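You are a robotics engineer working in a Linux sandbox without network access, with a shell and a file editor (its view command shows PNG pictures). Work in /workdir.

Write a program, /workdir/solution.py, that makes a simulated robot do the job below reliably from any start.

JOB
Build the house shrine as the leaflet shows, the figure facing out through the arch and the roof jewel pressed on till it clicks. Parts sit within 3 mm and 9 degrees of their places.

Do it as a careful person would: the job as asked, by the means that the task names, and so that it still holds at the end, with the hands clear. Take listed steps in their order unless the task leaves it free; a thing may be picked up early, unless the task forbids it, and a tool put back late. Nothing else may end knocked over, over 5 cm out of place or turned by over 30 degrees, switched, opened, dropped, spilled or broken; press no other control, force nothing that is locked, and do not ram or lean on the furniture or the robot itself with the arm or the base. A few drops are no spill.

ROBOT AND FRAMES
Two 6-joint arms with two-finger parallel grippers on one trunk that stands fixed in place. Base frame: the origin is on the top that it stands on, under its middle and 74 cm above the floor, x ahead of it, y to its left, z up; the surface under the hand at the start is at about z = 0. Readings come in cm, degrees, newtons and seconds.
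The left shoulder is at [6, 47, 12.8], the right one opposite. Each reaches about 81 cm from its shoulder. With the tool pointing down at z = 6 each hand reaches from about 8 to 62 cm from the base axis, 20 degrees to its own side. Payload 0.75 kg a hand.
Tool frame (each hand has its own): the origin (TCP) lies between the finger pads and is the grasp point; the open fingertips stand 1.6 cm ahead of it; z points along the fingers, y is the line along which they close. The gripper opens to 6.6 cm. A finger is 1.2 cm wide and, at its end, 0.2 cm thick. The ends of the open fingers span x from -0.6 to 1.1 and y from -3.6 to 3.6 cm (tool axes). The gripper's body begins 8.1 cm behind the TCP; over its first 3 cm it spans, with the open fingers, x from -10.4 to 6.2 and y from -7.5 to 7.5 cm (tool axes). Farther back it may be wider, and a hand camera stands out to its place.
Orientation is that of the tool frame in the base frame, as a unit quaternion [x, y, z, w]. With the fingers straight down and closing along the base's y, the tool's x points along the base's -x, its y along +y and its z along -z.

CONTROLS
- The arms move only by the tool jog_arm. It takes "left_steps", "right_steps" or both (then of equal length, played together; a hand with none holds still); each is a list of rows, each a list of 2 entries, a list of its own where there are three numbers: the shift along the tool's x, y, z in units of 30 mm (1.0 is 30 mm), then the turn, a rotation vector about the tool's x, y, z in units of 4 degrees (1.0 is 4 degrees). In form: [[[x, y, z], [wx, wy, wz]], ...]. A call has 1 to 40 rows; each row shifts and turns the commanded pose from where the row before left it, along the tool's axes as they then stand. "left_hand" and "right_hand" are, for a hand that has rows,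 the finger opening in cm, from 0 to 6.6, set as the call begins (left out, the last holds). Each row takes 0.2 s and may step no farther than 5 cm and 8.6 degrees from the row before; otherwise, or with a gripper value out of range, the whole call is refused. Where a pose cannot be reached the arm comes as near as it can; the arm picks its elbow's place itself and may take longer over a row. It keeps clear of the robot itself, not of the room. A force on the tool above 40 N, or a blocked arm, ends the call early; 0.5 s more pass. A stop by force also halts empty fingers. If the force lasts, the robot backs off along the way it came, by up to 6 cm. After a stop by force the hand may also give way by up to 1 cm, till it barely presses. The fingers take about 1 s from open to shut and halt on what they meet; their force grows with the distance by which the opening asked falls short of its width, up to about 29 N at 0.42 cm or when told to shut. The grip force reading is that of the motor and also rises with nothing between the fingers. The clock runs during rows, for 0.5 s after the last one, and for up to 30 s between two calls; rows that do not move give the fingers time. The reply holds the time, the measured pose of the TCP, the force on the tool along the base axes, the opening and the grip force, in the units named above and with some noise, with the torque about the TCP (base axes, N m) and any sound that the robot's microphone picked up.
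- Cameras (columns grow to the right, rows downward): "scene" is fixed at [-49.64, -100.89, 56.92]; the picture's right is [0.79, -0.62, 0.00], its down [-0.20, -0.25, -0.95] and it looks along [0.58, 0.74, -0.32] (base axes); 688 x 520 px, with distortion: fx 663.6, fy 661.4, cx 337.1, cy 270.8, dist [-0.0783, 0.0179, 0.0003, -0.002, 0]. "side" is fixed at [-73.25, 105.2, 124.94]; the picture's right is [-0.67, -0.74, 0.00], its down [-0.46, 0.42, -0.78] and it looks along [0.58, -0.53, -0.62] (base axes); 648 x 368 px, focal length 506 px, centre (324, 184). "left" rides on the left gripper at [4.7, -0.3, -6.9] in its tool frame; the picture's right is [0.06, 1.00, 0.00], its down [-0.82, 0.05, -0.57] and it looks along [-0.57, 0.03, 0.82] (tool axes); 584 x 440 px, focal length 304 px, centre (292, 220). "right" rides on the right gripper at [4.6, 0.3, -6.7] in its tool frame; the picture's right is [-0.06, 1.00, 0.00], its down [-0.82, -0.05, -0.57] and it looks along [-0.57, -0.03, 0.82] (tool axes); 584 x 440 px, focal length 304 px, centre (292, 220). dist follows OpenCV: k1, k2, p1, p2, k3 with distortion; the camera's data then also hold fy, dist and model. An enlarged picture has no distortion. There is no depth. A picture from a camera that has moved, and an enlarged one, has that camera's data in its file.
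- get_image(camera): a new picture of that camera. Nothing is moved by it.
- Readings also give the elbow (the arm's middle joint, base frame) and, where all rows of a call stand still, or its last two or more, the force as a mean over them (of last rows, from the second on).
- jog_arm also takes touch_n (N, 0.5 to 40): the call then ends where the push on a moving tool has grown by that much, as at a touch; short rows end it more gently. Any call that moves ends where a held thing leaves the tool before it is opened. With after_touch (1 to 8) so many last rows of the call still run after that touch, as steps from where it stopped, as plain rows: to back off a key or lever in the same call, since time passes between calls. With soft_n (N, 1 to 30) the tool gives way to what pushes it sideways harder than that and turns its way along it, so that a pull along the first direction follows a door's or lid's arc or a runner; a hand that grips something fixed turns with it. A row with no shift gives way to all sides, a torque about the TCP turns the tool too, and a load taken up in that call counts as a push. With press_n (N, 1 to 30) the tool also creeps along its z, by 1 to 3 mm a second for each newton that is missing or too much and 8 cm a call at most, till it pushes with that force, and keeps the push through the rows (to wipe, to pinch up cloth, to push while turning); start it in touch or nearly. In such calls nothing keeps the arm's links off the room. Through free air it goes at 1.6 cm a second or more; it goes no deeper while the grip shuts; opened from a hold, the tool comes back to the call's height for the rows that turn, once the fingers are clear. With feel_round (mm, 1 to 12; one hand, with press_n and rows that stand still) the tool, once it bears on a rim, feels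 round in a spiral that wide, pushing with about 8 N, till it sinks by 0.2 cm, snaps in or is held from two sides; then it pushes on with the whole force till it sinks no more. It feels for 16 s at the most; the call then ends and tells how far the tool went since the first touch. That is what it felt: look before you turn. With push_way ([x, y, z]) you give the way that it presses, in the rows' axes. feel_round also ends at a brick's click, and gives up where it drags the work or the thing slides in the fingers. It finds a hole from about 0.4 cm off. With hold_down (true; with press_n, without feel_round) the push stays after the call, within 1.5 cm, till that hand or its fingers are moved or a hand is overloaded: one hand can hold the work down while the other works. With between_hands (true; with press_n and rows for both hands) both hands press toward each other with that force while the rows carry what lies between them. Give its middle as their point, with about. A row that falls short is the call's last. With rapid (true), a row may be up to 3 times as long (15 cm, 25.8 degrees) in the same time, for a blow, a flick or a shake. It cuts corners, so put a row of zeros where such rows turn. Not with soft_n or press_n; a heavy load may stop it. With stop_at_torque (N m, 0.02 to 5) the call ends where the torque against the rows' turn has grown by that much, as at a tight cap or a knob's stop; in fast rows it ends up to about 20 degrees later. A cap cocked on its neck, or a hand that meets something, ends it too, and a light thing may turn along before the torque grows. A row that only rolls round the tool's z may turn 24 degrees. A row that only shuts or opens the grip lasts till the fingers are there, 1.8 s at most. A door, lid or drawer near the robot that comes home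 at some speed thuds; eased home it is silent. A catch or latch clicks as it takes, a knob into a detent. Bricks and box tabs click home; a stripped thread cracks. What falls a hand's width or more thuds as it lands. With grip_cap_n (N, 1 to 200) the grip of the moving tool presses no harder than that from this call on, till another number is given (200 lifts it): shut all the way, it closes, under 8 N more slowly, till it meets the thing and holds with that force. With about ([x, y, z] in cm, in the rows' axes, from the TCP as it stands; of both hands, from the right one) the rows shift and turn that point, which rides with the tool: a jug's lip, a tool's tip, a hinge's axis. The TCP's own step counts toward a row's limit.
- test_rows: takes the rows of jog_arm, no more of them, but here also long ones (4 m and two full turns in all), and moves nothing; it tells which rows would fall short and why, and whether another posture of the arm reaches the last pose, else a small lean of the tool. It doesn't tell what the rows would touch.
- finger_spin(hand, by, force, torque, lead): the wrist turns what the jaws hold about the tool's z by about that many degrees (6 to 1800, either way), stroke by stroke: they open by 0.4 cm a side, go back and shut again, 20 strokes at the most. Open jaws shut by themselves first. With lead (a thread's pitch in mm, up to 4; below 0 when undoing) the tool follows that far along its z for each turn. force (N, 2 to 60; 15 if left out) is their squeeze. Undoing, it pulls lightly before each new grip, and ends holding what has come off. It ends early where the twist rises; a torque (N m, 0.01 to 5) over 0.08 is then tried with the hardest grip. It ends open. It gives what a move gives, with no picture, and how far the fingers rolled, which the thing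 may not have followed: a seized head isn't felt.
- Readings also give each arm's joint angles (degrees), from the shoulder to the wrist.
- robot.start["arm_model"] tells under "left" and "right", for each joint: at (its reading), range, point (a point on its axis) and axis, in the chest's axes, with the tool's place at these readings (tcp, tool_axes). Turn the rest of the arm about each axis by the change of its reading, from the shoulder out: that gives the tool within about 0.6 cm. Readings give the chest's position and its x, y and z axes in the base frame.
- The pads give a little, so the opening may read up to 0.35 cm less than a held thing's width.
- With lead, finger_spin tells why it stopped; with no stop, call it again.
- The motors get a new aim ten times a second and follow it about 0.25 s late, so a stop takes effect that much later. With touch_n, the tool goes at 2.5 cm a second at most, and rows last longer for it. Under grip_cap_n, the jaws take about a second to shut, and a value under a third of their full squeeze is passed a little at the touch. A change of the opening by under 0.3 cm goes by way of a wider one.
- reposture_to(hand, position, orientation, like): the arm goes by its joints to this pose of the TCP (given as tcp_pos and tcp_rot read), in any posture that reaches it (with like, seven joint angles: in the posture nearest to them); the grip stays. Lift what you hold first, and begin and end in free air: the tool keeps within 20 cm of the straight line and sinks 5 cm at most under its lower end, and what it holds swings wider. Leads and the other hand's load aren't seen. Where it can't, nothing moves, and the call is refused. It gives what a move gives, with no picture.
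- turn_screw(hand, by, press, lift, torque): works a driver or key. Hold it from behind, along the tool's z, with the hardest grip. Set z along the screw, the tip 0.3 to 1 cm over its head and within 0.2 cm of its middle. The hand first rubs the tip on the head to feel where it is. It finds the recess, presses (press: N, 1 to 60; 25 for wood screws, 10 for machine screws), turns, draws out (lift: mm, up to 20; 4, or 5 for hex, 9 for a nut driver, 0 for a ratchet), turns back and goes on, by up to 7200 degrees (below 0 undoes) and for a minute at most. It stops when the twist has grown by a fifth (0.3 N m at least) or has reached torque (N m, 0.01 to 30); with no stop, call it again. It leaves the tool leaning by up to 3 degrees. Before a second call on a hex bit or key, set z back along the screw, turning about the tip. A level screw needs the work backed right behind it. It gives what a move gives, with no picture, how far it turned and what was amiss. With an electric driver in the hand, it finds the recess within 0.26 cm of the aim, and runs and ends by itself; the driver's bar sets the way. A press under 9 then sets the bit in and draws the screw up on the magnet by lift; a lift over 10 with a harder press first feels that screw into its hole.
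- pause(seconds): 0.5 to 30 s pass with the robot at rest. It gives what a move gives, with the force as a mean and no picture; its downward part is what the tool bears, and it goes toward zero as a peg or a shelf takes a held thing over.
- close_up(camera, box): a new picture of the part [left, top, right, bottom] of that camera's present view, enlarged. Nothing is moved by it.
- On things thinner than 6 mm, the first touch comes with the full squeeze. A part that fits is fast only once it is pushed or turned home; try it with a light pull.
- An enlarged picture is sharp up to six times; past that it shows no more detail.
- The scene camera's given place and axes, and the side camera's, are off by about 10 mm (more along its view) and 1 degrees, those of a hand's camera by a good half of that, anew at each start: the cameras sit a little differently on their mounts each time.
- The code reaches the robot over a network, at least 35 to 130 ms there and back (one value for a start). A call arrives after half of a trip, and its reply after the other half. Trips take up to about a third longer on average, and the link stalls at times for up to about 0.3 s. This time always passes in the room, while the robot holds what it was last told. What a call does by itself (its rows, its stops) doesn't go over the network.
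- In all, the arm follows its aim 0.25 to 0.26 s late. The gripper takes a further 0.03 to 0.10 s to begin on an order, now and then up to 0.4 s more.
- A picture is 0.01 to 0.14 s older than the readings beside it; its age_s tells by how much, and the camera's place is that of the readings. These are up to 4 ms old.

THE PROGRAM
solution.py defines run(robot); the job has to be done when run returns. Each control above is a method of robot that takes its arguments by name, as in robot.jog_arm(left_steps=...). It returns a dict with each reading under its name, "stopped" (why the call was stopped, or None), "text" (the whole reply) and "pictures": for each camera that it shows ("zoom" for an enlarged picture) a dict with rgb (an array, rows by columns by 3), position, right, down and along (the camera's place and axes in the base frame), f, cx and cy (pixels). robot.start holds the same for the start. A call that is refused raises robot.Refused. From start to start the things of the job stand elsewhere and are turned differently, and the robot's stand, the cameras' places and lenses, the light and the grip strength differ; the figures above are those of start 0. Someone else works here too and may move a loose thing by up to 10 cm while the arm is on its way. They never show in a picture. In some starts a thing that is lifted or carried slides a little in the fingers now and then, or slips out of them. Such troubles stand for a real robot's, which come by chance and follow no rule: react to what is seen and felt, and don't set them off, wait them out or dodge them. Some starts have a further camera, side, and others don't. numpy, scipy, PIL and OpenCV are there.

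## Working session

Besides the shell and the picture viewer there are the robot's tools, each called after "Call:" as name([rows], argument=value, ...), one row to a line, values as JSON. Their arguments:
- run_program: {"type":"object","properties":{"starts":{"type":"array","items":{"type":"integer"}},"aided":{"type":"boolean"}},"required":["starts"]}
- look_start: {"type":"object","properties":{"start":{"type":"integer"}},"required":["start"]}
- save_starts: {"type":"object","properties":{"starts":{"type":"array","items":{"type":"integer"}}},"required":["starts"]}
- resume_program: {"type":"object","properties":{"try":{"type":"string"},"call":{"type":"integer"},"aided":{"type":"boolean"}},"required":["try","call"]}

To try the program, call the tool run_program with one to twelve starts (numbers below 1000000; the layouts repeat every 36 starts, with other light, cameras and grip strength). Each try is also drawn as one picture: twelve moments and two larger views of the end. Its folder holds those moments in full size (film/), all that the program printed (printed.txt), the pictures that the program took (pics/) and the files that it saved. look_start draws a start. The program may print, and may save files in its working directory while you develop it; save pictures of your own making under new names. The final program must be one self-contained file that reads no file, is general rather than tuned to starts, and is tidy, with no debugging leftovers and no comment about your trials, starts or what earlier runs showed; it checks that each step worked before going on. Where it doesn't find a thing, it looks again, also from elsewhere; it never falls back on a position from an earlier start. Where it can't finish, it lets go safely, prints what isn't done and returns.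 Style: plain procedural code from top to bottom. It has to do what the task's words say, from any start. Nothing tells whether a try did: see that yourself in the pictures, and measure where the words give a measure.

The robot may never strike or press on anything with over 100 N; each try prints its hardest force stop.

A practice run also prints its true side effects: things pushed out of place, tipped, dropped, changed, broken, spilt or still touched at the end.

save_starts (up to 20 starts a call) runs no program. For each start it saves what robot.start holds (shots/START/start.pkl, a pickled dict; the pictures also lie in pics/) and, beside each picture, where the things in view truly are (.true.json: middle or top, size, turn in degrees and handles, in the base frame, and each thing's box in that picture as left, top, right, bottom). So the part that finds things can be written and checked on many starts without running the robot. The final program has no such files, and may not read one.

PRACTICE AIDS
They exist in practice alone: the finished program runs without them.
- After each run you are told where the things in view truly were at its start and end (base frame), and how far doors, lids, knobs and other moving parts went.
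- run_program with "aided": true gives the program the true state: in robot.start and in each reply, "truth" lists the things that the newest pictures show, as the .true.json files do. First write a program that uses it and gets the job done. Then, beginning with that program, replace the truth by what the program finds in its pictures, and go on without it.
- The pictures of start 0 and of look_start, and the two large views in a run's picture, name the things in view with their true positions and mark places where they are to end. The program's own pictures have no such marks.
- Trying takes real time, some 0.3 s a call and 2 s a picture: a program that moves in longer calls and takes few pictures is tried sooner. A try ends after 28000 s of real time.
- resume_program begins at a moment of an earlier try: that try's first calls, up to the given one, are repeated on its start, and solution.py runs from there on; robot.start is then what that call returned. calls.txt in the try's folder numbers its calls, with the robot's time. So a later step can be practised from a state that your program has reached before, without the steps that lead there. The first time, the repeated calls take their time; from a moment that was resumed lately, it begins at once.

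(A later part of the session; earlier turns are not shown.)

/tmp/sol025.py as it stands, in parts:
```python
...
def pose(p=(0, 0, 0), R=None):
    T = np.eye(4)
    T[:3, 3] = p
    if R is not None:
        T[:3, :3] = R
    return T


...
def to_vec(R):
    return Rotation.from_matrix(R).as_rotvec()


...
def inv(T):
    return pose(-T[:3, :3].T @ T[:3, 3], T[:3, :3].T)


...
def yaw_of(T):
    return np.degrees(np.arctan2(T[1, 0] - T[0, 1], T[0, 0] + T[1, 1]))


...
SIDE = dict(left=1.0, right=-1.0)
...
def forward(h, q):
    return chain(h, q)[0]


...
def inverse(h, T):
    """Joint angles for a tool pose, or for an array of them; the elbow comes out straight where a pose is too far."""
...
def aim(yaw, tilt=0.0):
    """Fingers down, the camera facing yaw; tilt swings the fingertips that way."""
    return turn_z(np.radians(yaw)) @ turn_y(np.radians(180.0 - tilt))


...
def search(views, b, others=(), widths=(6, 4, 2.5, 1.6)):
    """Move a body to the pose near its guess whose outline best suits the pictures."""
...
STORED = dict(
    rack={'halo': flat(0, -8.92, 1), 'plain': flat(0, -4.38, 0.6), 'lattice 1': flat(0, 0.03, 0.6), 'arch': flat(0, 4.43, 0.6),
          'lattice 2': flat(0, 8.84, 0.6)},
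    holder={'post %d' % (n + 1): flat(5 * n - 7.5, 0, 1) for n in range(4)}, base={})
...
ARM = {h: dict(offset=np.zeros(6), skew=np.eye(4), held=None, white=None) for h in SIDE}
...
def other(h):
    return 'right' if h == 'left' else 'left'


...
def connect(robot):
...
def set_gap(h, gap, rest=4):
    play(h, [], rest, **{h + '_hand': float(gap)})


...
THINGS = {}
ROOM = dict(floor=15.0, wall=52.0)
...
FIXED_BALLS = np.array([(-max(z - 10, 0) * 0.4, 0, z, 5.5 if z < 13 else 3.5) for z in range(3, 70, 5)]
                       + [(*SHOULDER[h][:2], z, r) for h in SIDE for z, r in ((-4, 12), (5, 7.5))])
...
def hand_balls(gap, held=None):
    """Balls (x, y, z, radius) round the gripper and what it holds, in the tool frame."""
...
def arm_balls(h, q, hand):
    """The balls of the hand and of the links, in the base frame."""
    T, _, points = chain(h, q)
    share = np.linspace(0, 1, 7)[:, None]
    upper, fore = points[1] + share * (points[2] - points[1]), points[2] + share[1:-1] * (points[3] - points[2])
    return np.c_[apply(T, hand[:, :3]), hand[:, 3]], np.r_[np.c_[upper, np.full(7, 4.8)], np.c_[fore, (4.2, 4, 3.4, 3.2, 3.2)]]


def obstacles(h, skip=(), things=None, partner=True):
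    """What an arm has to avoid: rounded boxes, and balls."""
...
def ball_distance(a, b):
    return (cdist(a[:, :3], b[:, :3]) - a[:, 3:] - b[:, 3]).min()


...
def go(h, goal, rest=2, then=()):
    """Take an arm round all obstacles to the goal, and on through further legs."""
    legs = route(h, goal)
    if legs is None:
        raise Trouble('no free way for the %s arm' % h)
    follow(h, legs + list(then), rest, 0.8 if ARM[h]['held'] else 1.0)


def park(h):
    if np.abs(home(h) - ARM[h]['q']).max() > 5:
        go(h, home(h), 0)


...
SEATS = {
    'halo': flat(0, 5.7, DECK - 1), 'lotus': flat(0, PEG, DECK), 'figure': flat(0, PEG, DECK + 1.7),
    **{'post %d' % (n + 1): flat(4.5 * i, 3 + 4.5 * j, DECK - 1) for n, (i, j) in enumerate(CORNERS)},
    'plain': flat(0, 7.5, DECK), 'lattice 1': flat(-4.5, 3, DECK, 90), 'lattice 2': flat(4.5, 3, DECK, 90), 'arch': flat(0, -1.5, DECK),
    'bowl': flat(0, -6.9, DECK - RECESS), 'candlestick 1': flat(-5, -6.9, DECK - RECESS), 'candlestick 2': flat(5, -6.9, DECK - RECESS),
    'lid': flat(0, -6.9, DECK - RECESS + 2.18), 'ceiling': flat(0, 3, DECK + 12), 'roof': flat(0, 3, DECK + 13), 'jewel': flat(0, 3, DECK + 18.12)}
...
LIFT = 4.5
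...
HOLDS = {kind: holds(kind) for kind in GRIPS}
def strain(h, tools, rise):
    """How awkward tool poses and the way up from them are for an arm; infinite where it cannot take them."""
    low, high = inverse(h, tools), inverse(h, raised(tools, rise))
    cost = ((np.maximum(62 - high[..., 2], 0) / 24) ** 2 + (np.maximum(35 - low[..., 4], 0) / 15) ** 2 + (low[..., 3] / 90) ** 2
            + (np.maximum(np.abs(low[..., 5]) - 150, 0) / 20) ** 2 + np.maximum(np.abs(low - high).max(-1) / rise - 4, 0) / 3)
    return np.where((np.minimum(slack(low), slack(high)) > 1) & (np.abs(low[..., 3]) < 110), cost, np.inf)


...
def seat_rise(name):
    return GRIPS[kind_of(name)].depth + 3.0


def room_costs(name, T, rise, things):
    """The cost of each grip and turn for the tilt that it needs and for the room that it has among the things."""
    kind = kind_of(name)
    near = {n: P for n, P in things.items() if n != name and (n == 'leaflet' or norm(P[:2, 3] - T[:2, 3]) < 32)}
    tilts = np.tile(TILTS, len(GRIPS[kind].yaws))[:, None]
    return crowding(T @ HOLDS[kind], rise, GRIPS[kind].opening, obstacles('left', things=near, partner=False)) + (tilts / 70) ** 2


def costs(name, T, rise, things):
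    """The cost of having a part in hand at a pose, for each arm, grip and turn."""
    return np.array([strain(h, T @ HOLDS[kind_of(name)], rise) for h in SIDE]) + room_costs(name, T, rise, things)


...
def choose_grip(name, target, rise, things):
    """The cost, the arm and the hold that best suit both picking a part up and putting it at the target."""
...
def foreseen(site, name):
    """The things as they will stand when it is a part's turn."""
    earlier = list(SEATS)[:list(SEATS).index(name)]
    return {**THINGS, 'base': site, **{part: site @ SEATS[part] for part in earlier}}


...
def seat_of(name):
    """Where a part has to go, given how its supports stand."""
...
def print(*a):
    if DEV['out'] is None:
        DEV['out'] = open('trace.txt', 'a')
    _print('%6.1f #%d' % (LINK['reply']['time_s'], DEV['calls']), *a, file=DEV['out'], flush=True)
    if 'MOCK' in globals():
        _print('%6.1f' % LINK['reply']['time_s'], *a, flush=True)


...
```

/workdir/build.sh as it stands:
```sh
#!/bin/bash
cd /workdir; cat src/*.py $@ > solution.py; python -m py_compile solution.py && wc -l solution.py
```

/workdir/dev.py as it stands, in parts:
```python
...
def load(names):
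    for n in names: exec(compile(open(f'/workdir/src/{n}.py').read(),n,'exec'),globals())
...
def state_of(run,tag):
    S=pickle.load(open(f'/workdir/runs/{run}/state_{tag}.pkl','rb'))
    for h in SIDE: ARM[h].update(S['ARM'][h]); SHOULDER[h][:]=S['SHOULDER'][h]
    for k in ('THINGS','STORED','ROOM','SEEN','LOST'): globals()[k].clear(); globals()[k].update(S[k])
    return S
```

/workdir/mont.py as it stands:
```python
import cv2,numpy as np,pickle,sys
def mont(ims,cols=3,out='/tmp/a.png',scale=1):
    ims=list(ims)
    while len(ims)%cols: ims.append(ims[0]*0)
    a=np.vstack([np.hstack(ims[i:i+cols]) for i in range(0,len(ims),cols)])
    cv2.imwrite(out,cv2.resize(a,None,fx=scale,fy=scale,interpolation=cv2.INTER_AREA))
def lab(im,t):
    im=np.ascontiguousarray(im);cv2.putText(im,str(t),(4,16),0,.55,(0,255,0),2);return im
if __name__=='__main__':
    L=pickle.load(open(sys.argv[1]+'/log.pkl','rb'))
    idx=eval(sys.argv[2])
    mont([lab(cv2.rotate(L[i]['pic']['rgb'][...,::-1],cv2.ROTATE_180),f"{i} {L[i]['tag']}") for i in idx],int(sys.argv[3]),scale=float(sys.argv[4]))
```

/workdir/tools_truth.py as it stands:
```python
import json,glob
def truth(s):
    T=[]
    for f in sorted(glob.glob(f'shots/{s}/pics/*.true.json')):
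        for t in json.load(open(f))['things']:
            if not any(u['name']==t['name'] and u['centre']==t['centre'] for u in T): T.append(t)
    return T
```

View /workdir/runs/025_start1012/film.png

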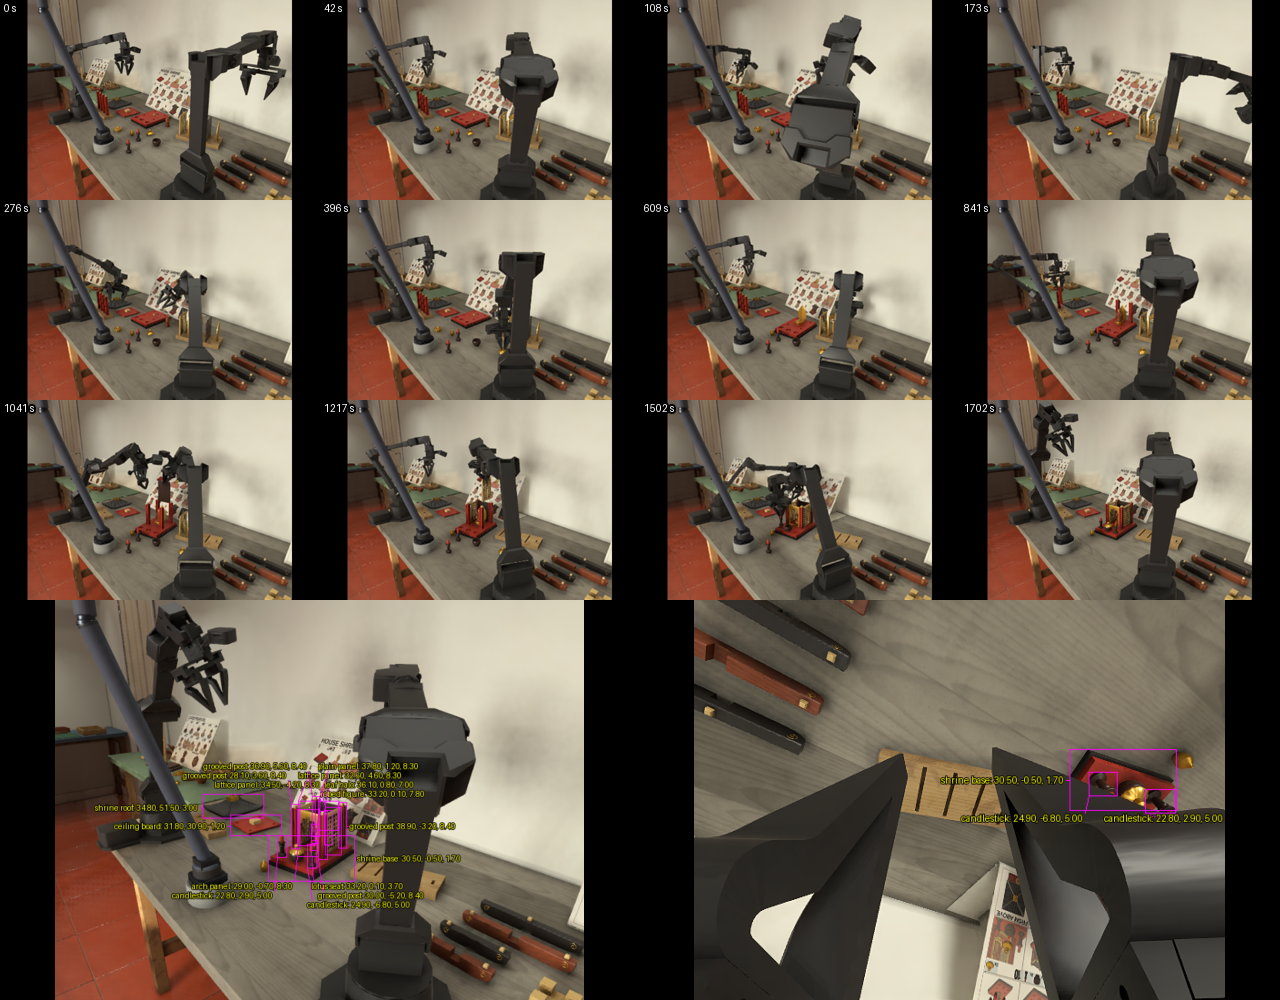

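```bash
cd /workdir && cat > exp/tr3.py <<'E'


def run(robot):
    import pickle, time
    connect(robot)
    ROOM['floor'] = 15
    park('right'); park('left')
    L = []
    rng = np.random.default_rng(3)
    def test(h, qs, kind):
        poses = [forward(h, q) for q in [ARM[h]['command']] + list(qs)]
        rows = [[(s[:3, 3] / 3).tolist(), (np.degrees(to_vec(s[:3, :3])) / 4).tolist()] for s in [inv(a) @ b for a, b in zip(poses, poses[1:])]]
        try:
            text = robot.test_rows(**{h + '_steps': rows})['text']
        except robot.Refused as e:
            text = 'refused ' + str(e)
        L.append(dict(h=h, qs=np.array(qs), kind=kind, text=text, partner=ARM[other(h)]['q'].copy(), gap=ARM[other(h)]['gap']))
    h = 'left'
    for p, yaw, tilt, gap in (((25, 0, 19), 60, 0, 1), ((22, 3, 19), 0, 12, 3), ((28, 2, 19), 150, 0, 1), ((24, -2, 20), -100, 0, 4), ((26, 4, 22), 80, 24, 1)):
        set_gap('right', gap)
        go('right', inverse('right', pose(p, aim(yaw, tilt))))
        q0, space, hand = ARM[h]['command'], obstacles(h), hand_balls(6.6)
        mate = np.concatenate(arm_balls('right', ARM['right']['q'], hand_balls(gap)))
        for n in range(70):
            for _ in range(5000):
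                q = rng.uniform((30, -40, 30, -80, 15, -120), (100, 60, 140, 80, 120, 120))
                f, k = arm_balls(h, q, hand)
                if forward(h, q)[2, 3] > 5 and ball_distance(np.r_[f, k[7:]], mate) < -3 and ball_distance(np.r_[f, k[7:]], FIXED_BALLS) > 3:
                    break
            line = np.linspace(q0, q, 200)
            d = np.array([ball_distance(np.concatenate(arm_balls(h, a, hand)), mate) for a in line])
            i, j = np.argmax(d < 11), np.argmax(d < -3)
            test(h, list(np.linspace(q0, line[i], 7)[1:-1]) + list(np.linspace(line[i], line[j], 34)), 'mate')
    pickle.dump(L, open('log.pkl', 'wb'))
    print(len(L))
E
./build.sh exp/tr3.py
```

```text
2051 solution.py
```

Call:
run_program(starts=[0])

```text
start 0: the program ran to its end; ended at 123 s after 362 calls; force stops 0; side effects: none; picture: runs/028_start0/film.png
truly, at the start (base frame, cm): shrine base middle [17.3, 3.4, 1.7], turned -88.0 degrees; lotus seat middle [37.3, 0.4, 1.3], turned -165.0 degrees; robed figure middle [47.5, -1.9, 3.7], turned -47.0 degrees; leaf halo middle [32.0, -29.4, 6.6], turned -7.0 degrees; lattice panel middle [34.1, -11.7, 6.5], turned -7.0 degrees; arch panel middle [33.6, -16.1, 6.5], turned -7.0 degrees; lattice panel middle [33.1, -20.5, 6.5], turned -7.0 degrees; plain panel middle [32.6, -24.8, 6.5], turned -7.0 degrees; grooved post middle [17.2, 33.8, 8.0], turned -68.0 degrees; grooved post middle [19.0, 29.1, 8.0], turned -68.0 degrees; grooved post middle [20.9, 24.5, 8.0], turned -68.0 degrees; grooved post middle [22.8, 19.8, 8.0], turned -68.0 degrees; ceiling board middle [42.1, 22.8, 1.2], turned -107.0 degrees; shrine roof middle [42.6, 44.2, 3.0], turned -51.0 degrees; candlestick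 middle [31.4, 1.8, 3.2], turned -53.0 degrees; candlestick middle [60.2, -25.0, 3.2], turned 144.0 degrees
truly, at the end (base frame, cm): shrine base middle [17.3, 3.4, 1.7], turned -88.0 degrees; lotus seat middle [37.3, 0.4, 1.3], turned -165.0 degrees; robed figure middle [47.5, -1.9, 3.7], turned -47.0 degrees; leaf halo middle [32.0, -29.4, 6.6], turned -7.0 degrees; lattice panel middle [34.1, -11.7, 6.5], turned -7.0 degrees; arch panel middle [33.6, -16.1, 6.5], turned -7.0 degrees; lattice panel middle [33.1, -20.5, 6.5], turned -7.0 degrees; plain panel middle [32.6, -24.8, 6.5], turned -7.0 degrees; grooved post middle [17.2, 33.8, 8.0], turned -68.0 degrees; grooved post middle [19.0, 29.1, 8.0], turned -68.0 degrees; grooved post middle [20.9, 24.5, 8.0], turned -68.0 degrees; grooved post middle [22.8, 19.8, 8.0], turned -68.0 degrees; ceiling board middle [42.1, 22.8, 1.2], turned -107.0 degrees; shrine roof middle [42.6, 44.2, 3.0], turned -51.0 degrees; candlestick middle [31.4, 1.8, 3.2], turned -53.0 degrees; candlestick middle [60.2, -25.0, 3.2], turned 144.0 degrees
350
```

```bash
cd /workdir && cat > t.py <<'E'
from dev import *
L=pickle.load(open('runs/028_start0/log.pkl','rb'))
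rows=[]
for l in L:
    m=re.search(r'\(row (\d+): ([^;]*);',l['text'])
    q=l['qs'][int(m.group(1))-1] if m else l['qs'][-1]
    f,k=arm_balls('left',q,hand_balls(6.6));B=np.r_[f,k[7:]]
    mate=np.concatenate(arm_balls('right',l['partner'],hand_balls(l['gap'])))
    d=cdist(B[:,:3],mate[:,:3])-B[:,3:]-mate[:,3]
    rows.append((d.min(),*np.unravel_index(d.argmin(),d.shape),int(m.group(1)) if m else 0,ball_distance(B,FIXED_BALLS)))
R=np.array(rows);print(np.percentile(R[:,0],[0,10,50,75,90,97,100]))
print(R[np.argsort(-R[:,0])][:25])
E
python t.py
```

```text
[-3.23 -3.09 -2.06 -1.01 -0.51 -0.03  1.36]
[[ 1.36 46.   38.   32.   28.84]
 [ 1.29 46.   38.   32.   28.9 ]
 [ 0.37 41.   38.   34.   28.63]
 [ 0.2  38.   40.   29.   24.41]
 [ 0.19 10.   39.   30.   22.6 ]
 [ 0.18 38.   40.   32.   23.2 ]
 [ 0.15 38.   40.   28.   28.41]
 [ 0.12 38.   40.   27.   28.36]
 [ 0.12 38.   38.   31.   20.04]
 [ 0.02 38.   41.   27.   20.87]
 [-0.02 41.   38.   33.   28.3 ]
 [-0.04  4.   40.   32.   25.43]
 [-0.06 38.   38.   31.   25.15]
 [-0.07 38.   38.   31.   23.34]
 [-0.08  5.   38.   28.   26.35]
 [-0.1  26.   40.   32.   20.82]
 [-0.11 41.   39.   33.   28.01]
 [-0.19 38.   38.   32.   24.9 ]
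 [-0.19 30.   30.   34.   28.99]
 [-0.19 18.   39.   33.   18.94]
 [-0.26 10.   39.   32.   20.15]
 [-0.26 38.   39.   33.   27.44]
 [-0.31 40.   38.   33.   28.29]
 [-0.32  0.   40.   32.   26.73]
 [-0.33 30.   41.   32.   29.12]]
```

```bash
cd /workdir && cat > t.py <<'E'
from dev import *
import layouts
S=state_of('025_start1008','arch')
name='bowl';seat=seat_of(name);rise=seat_rise(name)
print({n:np.round(T[:2,3],1).tolist() for n,T in THINGS.items() if n not in STORED['base']},yaw_of(THINGS['base']))
print(choose_grip(name,seat,rise,THINGS)[:2])
for T,r in ((THINGS[name],LIFT),(seat,rise)):
    print('  strain',np.array([strain(h,T@HOLDS[name],r) for h in SIDE]).min(2),'\n  room',room_costs(name,T,r,THINGS).min(1), costs(name,T,r,THINGS).min(2))
S=state_of('025_start1008','site')
for name in SEATS:
    print(name,choose_grip(name,THINGS['base']@SEATS[name],seat_rise(name),foreseen(THINGS['base'],name))[:2])
E
python t.py; grep site runs/025_*/trace.txt | grep -v CHECK | cut -c1-150; ls layouts
```

```text
{'leaflet': [54.9, 7.3], 'rack': [33.3, -20.2], 'holder': [19.7, 27.1], 'roof': [42.5, 44.6], 'ceiling': [42.1, 23.2], 'candlestick 1': [31.6, 2.2], 'candlestick 2': [60.6, -24.4], 'bowl': [50.2, -41.2], 'lid': [29.5, -40.8], 'jewel': [38.8, 9.3], 'base': [17.9, -4.8]} -100.22639359815902
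(inf, None)
  strain [[ inf  inf  inf  inf  inf]
 [0.   0.   0.02 0.07 0.  ]] 
  room [0.25 0.28 0.37 0.51 0.32] [[ inf  inf  inf  inf  inf]
 [0.25 0.28 0.39 0.58 0.32]]
  strain [[0.   0.   0.   0.15 0.02]
 [0.   0.   0.02 0.04 0.  ]] 
  room [ inf 0.77 0.65 0.79 0.6 ] [[ inf 0.79 0.72 0.95 0.64]
 [ inf 0.8  0.69 0.84 0.63]]
halo (np.float64(0.5741694419694485), 'right')
lotus (np.float64(1.6472817041479124), 'right')
figure (np.float64(0.8491940642236981), 'right')
post 1 (np.float64(0.5724674532834497), 'left')
post 2 (np.float64(1.4018713065126005), 'left')
post 3 (np.float64(0.5000038866707516), 'left')
post 4 (np.float64(0.7700214193686336), 'left')
plain (np.float64(2.401822167152171), 'right')
lattice 1 (np.float64(2.0781591544563147), 'right')
lattice 2 (np.float64(0.604432409045605), 'right')
arch (np.float64(0.5693251117321357), 'right')
bowl (inf, None)
candlestick 1 (np.float64(0.6060012889708473), 'left')
candlestick 2 (np.float64(0.7462192182462826), 'right')
lid (np.float64(0.7590919948080762), 'right')
ceiling (np.float64(0.6653954369474477), 'left')
roof (np.float64(0.8617519779757278), 'left')
jewel (np.float64(1.1472201678593101), 'left')
runs/025_start1008/trace.txt: 294.5 #99 site [17.49  3.68] -88 -> [18. -5.] -100 []
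runs/025_start1009/trace.txt: 287.7 #97 site [21.47  1.22] -65 -> [22. -7.] -65 []
runs/025_start1011/trace.txt: 340.9 #107 site [34.72  2.27] -90 -> [22. -3.] -78 ['bowl']
runs/025_start1012/trace.txt: 294.8 #95 site [36.15 11.19] -89 -> [30. -1.] -77 ['figure', 'lid']
runs/025_start1014/trace.txt: 275.5 #93 site [34.87 -1.45] -98 -> [20. -3.] -86 ['lotus']
runs/025_start1016/trace.txt: 278.8 #94 site [39.27  1.3 ] -91 -> [22. -3.] -79 ['lotus']
runs/025_start1017/trace.txt: 294.4 #95 site [40.24 -1.21] -78 -> [22. -3.] -78 ['figure', 'jewel']
1.pkl
2.pkl
4.pkl
6.pkl
```

```bash
cd /workdir && cat src/c_vision.py
```

```text
# ---------------------------------------------------------------- fitting models to pictures

COLOURS = dict(table=(125, 122, 116), red=(175, 55, 45), pit=(95, 25, 22), gold=(200, 150, 45), tan=(175, 145, 95),
               brown=(52, 40, 38), robe=(120, 52, 32), slate=(58, 58, 62), black=(32, 30, 30), paper=(200, 196, 190))
STUFFS = list(COLOURS)
KINDS = np.array([3, 0, 0, 1, 1, 2, 0, 2, 2, 3])
OPPONENT = np.array([[0.25, 0.25, 0.25], [1.0, -1.0, 0.0], [0.4, 0.4, -0.8]], np.float32)
SHADES = np.array([COLOURS[s] for s in STUFFS]) @ OPPONENT.T
RECENT = []


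def project(view, points):
    c = (np.asarray(points, float) - view['T'][:3, 3]) @ view['T'][:3, :3]
    return c[..., :2] / np.maximum(c[..., 2:], 0.3) * view['f'] + view['c']


def rays(view, pixels):
    d = (np.asarray(pixels, float) - view['c']) / view['f']
    return np.concatenate([d, np.ones(d.shape[:-1] + (1,))], -1) @ view['T'][:3, :3].T


def on_level(view, pixels, z):
    d = rays(view, pixels)
    return view['T'][:3, 3] + d * (z - view['T'][2, 3]) / np.minimum(d[..., 2:], -1e-3)


def cast(view, pixels, scene):
    """What each pixel shows of the scene, a list of (model, pose): depth, entry, material, normal."""
    (u, v), count = np.float32(pixels).T.copy(), len(pixels)
    depth, owner, stuff, normal = np.full(count, 1e3), np.full(count, -1), np.zeros(count, int), np.zeros((count, 3))
    for n, (model, T) in enumerate(scene):
        local = dict(view, T=inv(T) @ view['T'])
        d, uv = rays(local, pixels).T.copy(), project(local, np.concatenate([piece['points'] for piece in model]))
        starts = np.cumsum([0] + [len(piece['points']) for piece in model[:-1]])
        for piece, (u0, v0), (u1, v1) in zip(model, np.minimum.reduceat(uv, starts).tolist(), np.maximum.reduceat(uv, starts).tolist()):
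            near = np.flatnonzero((u >= u0) & (u <= u1) & (v >= v0) & (v <= v1))
            if not len(near):
                continue
            N = piece['planes'][:, :3]
            outside = N @ local['T'][:3, 3] + piece['planes'][:, 3]
            front, closing = outside > 0, (N / -(outside[:, None] + 1e-12)) @ d[:, near]
            if front.any():
                entry = closing[front].min(0)
                hit = (entry > closing[~front].max(0)) & (entry * depth[near] > 1)
                i = near[hit]
                depth[i], owner[i], stuff[i] = 1 / entry[hit], n, STUFFS.index(piece['stuff'])
                normal[i] = (N[front] @ T[:3, :3].T)[closing[front][:, hit].argmin(0)]
    return depth, owner, stuff, normal


def outline(view, model, T, others=(), spacing=5.0):
    """Points along the model's visible edges, with their picture normals and the colour step expected there."""
    eye = apply(inv(T), view['T'][:3, 3])
    ends, source = [], []
    for n, piece in enumerate(model):
        front = piece['planes'][:, :3] @ eye + piece['planes'][:, 3] > 0
        e = piece['edges']
        e = e[(front[e[:, 2]] != front[e[:, 3]]) | (front[e[:, 2]] & piece['sharp'])]
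        ends.append(piece['points'][e[:, :2]])
        source.append(np.c_[np.full(len(e), n), e[:, :2]])
    ends, source = np.concatenate(ends), np.concatenate(source)
    uv = project(view, apply(T, ends))
    length = np.linalg.norm(uv[:, 1] - uv[:, 0], axis=1)
    count = np.diff(np.r_[0, np.round(np.cumsum(np.minimum(length, 1500) / spacing))]).astype(int)
    edge = np.repeat(np.arange(len(ends)), count)
    t = (np.arange(len(edge)) - np.repeat(np.cumsum(count) - count, count) + 0.5) / count[edge]
    points = ends[edge, 0] + t[:, None] * (ends[edge, 1] - ends[edge, 0])
    across = unit(uv[edge, 1] - uv[edge, 0])[:, ::-1] * (1, -1)
    world = apply(T, points)
    at = project(view, world)
    far = (world - view['T'][:3, 3]) @ view['T'][:3, 2]
    keep = np.flatnonzero(np.all((at > 4) & (at < np.array(view['img'].shape[1::-1]) - 5), axis=1) & (far > 1))
    points, across, at, far, edge, t = (a[keep] for a in (points, across, at, far, edge, t))
    scene = [(model, T)] + list(others)
    depth, owner, stuff, normal = (a.reshape((4, len(at)) + a.shape[1:]) for a in cast(
        view, np.concatenate([at + k * across for k in (-0.4, 0.4, -3, 3)]), scene))
    hidden = (depth[:2] < far - 0.25).any(0) | ((owner > 0) & (depth < far - 0.25)).any(0)
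    own = ((owner[:2] == 0) & (np.abs(depth[:2] - far) < 0.6)).any(0)
    differs = (stuff[0] != stuff[1]) | (np.sum(normal[0] * normal[1], axis=1) < 0.7)
    keep = ~hidden & own & differs
    step, kinds = SHADES[stuff[1]] - SHADES[stuff[0]], KINDS[stuff[:2].T]
    round_ = np.array([piece['round'] for piece in model])[source[edge, 0]]
    return dict(points=points[keep], across=across[keep], step=step[keep], kinds=kinds[keep], round=round_[keep], source=source[edge][keep], t=t[keep])


def cached(view, key, make):
    """A picture derived from the view; the latest few are kept."""
    if key not in view['layers']:
        view['layers'][key] = make()
        RECENT.append((view['layers'], key))
        if len(RECENT) > 30:
            layers, old = RECENT.pop(0)
            layers.pop(old, None)
    return view['layers'][key]


def layer(view, blur):
    """The picture in opponent colours, smoothed."""
    return cached(view, blur, lambda: cv2.GaussianBlur(view['img'].astype(np.float32) @ OPPONENT.T, (0, 0), blur))


def sample(image, pixels):
    pixels = (pixels - 0.5).astype(np.float32)
    return cv2.remap(image, pixels[..., 0], pixels[..., 1], cv2.INTER_LINEAR, borderMode=cv2.BORDER_REPLICATE)


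def edge_likeness(change, step):
    """The size of changes of colour, counted less where they go against each mark's expected step."""
    size = np.sqrt(np.einsum('...k,...k', change, change))
    agree = np.einsum('...k,...k', change, np.float32(unit(step))) / (size + 1e-6)
    return size * np.where(np.any(step, axis=-1), np.clip(0.25 + 1.25 * agree, 0.1, 1), np.float32(0.7))


def edge_strength(view, marks, at, reach):
    """How much each place along each normal looks like the expected edge."""
    stride = max(0.5, reach / 16)
    offsets = np.arange(-reach - stride, reach + 1.5 * stride, stride)
    line = at[:, None] + offsets[None, :, None] * marks['across'][:, None]
    image = layer(view, 0.8 if stride < 1 else 1.5)
    side = marks['across'][:, None, ::-1] * (1.5, -1.5)
    profile = (sample(image, line) + sample(image, line + side) + sample(image, line - side)) / 3
    slope = (profile[:, 2:] - profile[:, :-2]) / np.float32(2 * stride) / (profile[:, :, 0].mean(1) + 25)[:, None, None]
    return offsets[1:-1], edge_likeness(slope, marks['step'][:, None])


def match(view, marks, T, reach):
    """For each mark, the offset of the likeliest edge within reach, and a weight."""
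    at = project(view, apply(T, marks['points']))
    offsets, raw = edge_strength(view, marks, at, reach)
    peak = np.zeros(raw.shape, bool)
    peak[:, 1:-1] = (raw[:, 1:-1] >= raw[:, :-2]) & (raw[:, 1:-1] > raw[:, 2:])
    score = peak * raw / (raw + 0.05) * np.exp(-0.5 * (offsets / (0.8 * reach)) ** 2)
    i, k = np.arange(len(at)), np.clip(score.argmax(1), 1, len(offsets) - 2)
    a, b, c = raw[i, k - 1], raw[i, k], raw[i, k + 1]
    offset = offsets[k] + np.clip(0.5 * (a - c) / np.minimum(a - 2 * b + c, -1e-9), -1, 1) * (offsets[1] - offsets[0])
    weight = peak[i, k] * np.clip((b - 0.008) / 0.03, 0, 1)
    return at + offset[:, None] * marks['across'], weight


def pixel_rates(view, points, across, centre):
    """How far points move along their picture normals for a shift of their body and a turn about centre."""
    R = view['T'][:3, :3]
    c = (points - view['T'][:3, 3]) @ R
    g = np.c_[across, -np.sum(across * c[:, :2], axis=1) / c[:, 2]] * (view['f'] / c[:, 2:]) @ R.T
    return np.c_[g, np.cross(points - centre, g)]


def levered(lever, axes=np.eye(3)):
    """The step of a pose for a shift along and a turn about axes that lie at lever from its origin."""
    A = np.kron(np.eye(2), axes)
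    A[:3, 3:] = np.cross(lever, axes.T).T
    return A


def spread(shift, turn, axes=np.eye(3), lever=(0, 0, 0)):
    """The covariance of a pose known to so many cm and degrees."""
    A = levered(lever, axes)
    return A @ np.diag(np.r_[np.broadcast_to(shift, 3), np.radians(np.broadcast_to(turn, 3))] ** 2) @ A.T


def body(model, T, doubt):
    """A model to be fitted, with the guess at its pose and that guess's covariance."""
    return dict(model=model, T=T, guess=T, doubt=doubt, held=False, share=0.0)


def placed(b, view):
    """A body's pose when the picture was taken: a held one has drifted with its hand since."""
    return view['drift'] @ b['T'] if b['held'] else b['T']


def move_view(view, M):
    view['T'], view['hand'] = M @ view['T'], [(model, M @ T) for model, T in view['hand']]


def loose_cameras(views, point):
    """Bodies by which several views may give a little about a point."""
    return [body(None, pose(point), spread(0.15, 0.35)) for _ in views if len(views) > 1]


def fit(views, bodies, others=(), cameras=(), reaches=(6, 4, 3, 2.5)):
    """Refine the bodies' poses, and those of the cameras if given, on the edges of the views. A held body comes first, and
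    rides with the last camera. Each body is told the share of its edges that was found. Gives the covariance of all poses."""
    everything = bodies + list(cameras)
    links = np.eye(6 * len(everything))
    if bodies[0]['held']:
        links[:6, -6:] = -levered((cameras[-1]['T'] - bodies[0]['T'])[:3, 3])
    prior = links.T @ block_diag(*[np.linalg.inv(b['doubt']) for b in everything]) @ links
    for reach in reaches:
        found = []
        for (i, b), (j, view) in product(enumerate(bodies), enumerate(views)):
            rest = [(c['model'], c['T']) for c in bodies if c is not b]
            marks = outline(view, b['model'], placed(b, view), rest + list(others) + view['hand'])
            if len(marks['t']) > 5 and (i == 0 or view['anchored']):
                found.append((i, j, marks) + match(view, marks, placed(b, view), reach))
        for _ in range(4):
            H, g = prior.copy(), prior @ np.concatenate([between(b['T'], b['guess']) for b in everything])
            tally = np.zeros((len(bodies), len(views), 2))
            for i, j, marks, target, weight in found:
                T = placed(bodies[i], views[j])
                points = apply(T, marks['points'])
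                miss = np.sum((target - project(views[j], points)) * marks['across'], axis=1)
                J = np.zeros((len(miss), len(everything), 6))
                J[:, i] = pixel_rates(views[j], points, marks['across'], T[:3, 3])
                J[:, i, 3:] -= np.outer(marks['round'] * (J[:, i, 3:] @ T[:3, 2]), T[:3, 2])
                if cameras:
                    J[:, len(bodies) + j] = -pixel_rates(views[j], points, marks['across'], cameras[j]['T'][:3, 3])
                J, w = J.reshape(len(miss), -1), weight / (1 + (miss / (0.3 * reach)) ** 2) ** 2 / (1.0 + 0.02 * len(miss))
                H, g = H + J.T @ (J * w[:, None]), g + J.T @ (w * miss)
                tally[i, j] = np.sum(weight * (np.abs(miss) < 1.5)), len(miss)
            for n, (b, step) in enumerate(zip(everything, np.linalg.solve(H, g).reshape(-1, 6))):
                b['T'], before = nudge(b['T'], step), b['T']
                if n >= len(bodies):
                    move_view(views[n - len(bodies)], b['T'] @ inv(before))
    for b, counts in zip(bodies, tally):
        b['share'], b['counts'] = counts[:, 0].sum() / max(counts[:, 1].sum(), 10), counts
    return np.linalg.inv(H)


def ramp(x, low, high):
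    return np.clip((x - low) / (high - low), 0, 1)


def sharp_tints(view):
    r, g, b = cv2.split(cv2.GaussianBlur(view['img'].astype(np.float32), (0, 0), 0.7) / view['white'])
    warm, sunny = (r - g) / (r + g + 0.25), (g - b) / (g + b + 0.25)
    lit = ramp(r, 0.36, 0.5)
    red = ramp(warm, 0.08, 0.16) * ramp(warm - 0.8 * sunny, -0.02, 0.04) * lit
    yellow = ramp(sunny, 0.05, 0.11) * (lit - red)
    dark = ramp(-(r + g + b) / 3, -0.66, -0.46) * (1 - red - yellow)
    return cv2.merge([red, yellow, dark, ramp(b, 0.9, 1.6)])


def tints(view, blur):
    """How reddish, yellowish, dark and bright each pixel is."""
    return cached(view, ('tints', blur), lambda: cv2.GaussianBlur(cached(view, 'tints', lambda: sharp_tints(view)), (0, 0), blur))


def agreement(view, marks, T, steps, width):
    """For each step of the pose, how well the tints on both sides of the outline suit the model, and how marked an edge lies between them."""
    use = slice(None, None, 1 + len(marks['t']) // 160)
    arms, kinds, step = marks['points'][use] @ T[:3, :3].T, marks['kinds'][use], marks['step'][use]
    if len(arms) < 4:
        return np.zeros((2, len(steps)))
    turns = Rotation.from_rotvec(steps[:, 3:]).as_matrix()
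    at = np.float32(project(view, arms @ turns.transpose(0, 2, 1) + (T[:3, 3] + steps[:, :3])[:, None]))
    across, blur = np.float32(marks['across'][use] * width), round(width * 0.5, 1)
    inside = np.all((at > 0) & (at < view['img'].shape[1::-1]), axis=2)
    wanted = np.diff(np.eye(4)[kinds] * (1, 1, 1, 0), axis=1)[:, 0]
    size = np.abs(wanted).sum(1, keepdims=True)
    change = sample(tints(view, blur), at + across) - sample(tints(view, blur), at - across)
    suits = np.sum(inside * np.einsum('hnk,nk->hn', change, np.float32(wanted / np.maximum(size, 1))), axis=1) / max(np.sum(size > 0), 1)
    ahead, behind = (sample(layer(view, blur), at + across * side) for side in (0.7, -0.7))
    raw = edge_likeness((ahead - behind) / ((ahead + behind)[..., :1] / 2 + 25), step)
    return np.array([suits, np.mean(inside * raw / (raw + 0.2), axis=1)])


def search(views, b, others=(), widths=(6, 4, 2.5, 1.6)):
    """Move a body to the pose near its guess whose outline best suits the pictures."""
    dice = np.random.default_rng(0)
    root, prior = np.linalg.cholesky(b['doubt']).T, np.linalg.inv(b['doubt'])
    steps = np.r_[np.zeros((1, 6)), dice.normal(size=(1500, 6)) @ root * dice.uniform(0.5, 1.4, (1500, 1))]
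    for n, width in enumerate(widths):
        T, here = b['T'], between(b['guess'], b['T'])
        suits, edges = np.mean([agreement(v, outline(v, b['model'], T, list(others) + v['hand']), T, steps - here, width) for v in views], axis=0)
        order = np.argsort(0.004 * np.sum(steps @ prior * steps, axis=1) - 0.6 * suits - edges)[:20]
        b['T'], b['suits'], elite = nudge(b['guess'], steps[order[0]]), suits[order[0]], steps[order]
        steps = np.r_[elite, np.repeat(elite, 30, axis=0) + dice.normal(size=(600, 6)) @ root * 0.35 * 0.55 ** n]


def locate(views, model, guess, doubt, others=()):
    """Search for a model near a guess, then fit it. Gives the body."""
    b = dict(body(model, guess, doubt), views=[dict(view) for view in views])
    search(views, b, others)
    fit(b['views'], [b], others, loose_cameras(views, b['T'][:3, 3]))
    return b


def likeness(view, model, T, others):
    """How well a posed model explains the edges and the tints of a picture."""
    scene, size = list(others) + view['hand'], np.array(view['img'].shape[1::-1])
    marks = outline(view, model, T, scene, 3)
    if len(marks['t']) < 6:
        return 0.0
    at = project(view, apply(T, marks['points']))
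    edges = edge_strength(view, marks, at, 1.5)[1].max(1)
    pixels = np.stack(np.meshgrid(*np.linspace(*np.clip([at.min(0) - 6, at.max(0) + 6], 1, size - 1), 32).T), -1)
    _, owner, stuff, _ = cast(view, pixels.reshape(-1, 2), [(model, T)] + scene)
    wrong = np.abs(sample(tints(view, 1.0), pixels).reshape(-1, 4) - np.eye(4)[KINDS[stuff]]) @ (2, 4, 0, 0)
    return np.mean(edges / (edges + 0.03)) - np.mean(wrong * (owner == 0))


def recognise(views, model, guess, doubt, yaws, others=()):
    """Locate a model at each of several turns about its own axis; gives the likeliest body."""
    first = locate(views, model, guess, doubt, others)
    if len(yaws) == 1:
        return first
    doubt = spread(np.minimum(np.sqrt(np.diag(doubt)[:3]), 0.25), (0.3, 0.3, 5))
    found = [locate(views, model, first['T'] @ flat(0, 0, 0, yaw), doubt, others) for yaw in yaws]
    best = max(found, key=lambda b: sum(likeness(view, model, b['T'], others) for view in b['views']))
    best['guess'] = best['T']
    fit(best['views'], [best], others, loose_cameras(views, best['T'][:3, 3]), (4, 4, 3, 2.5))
    return best
```

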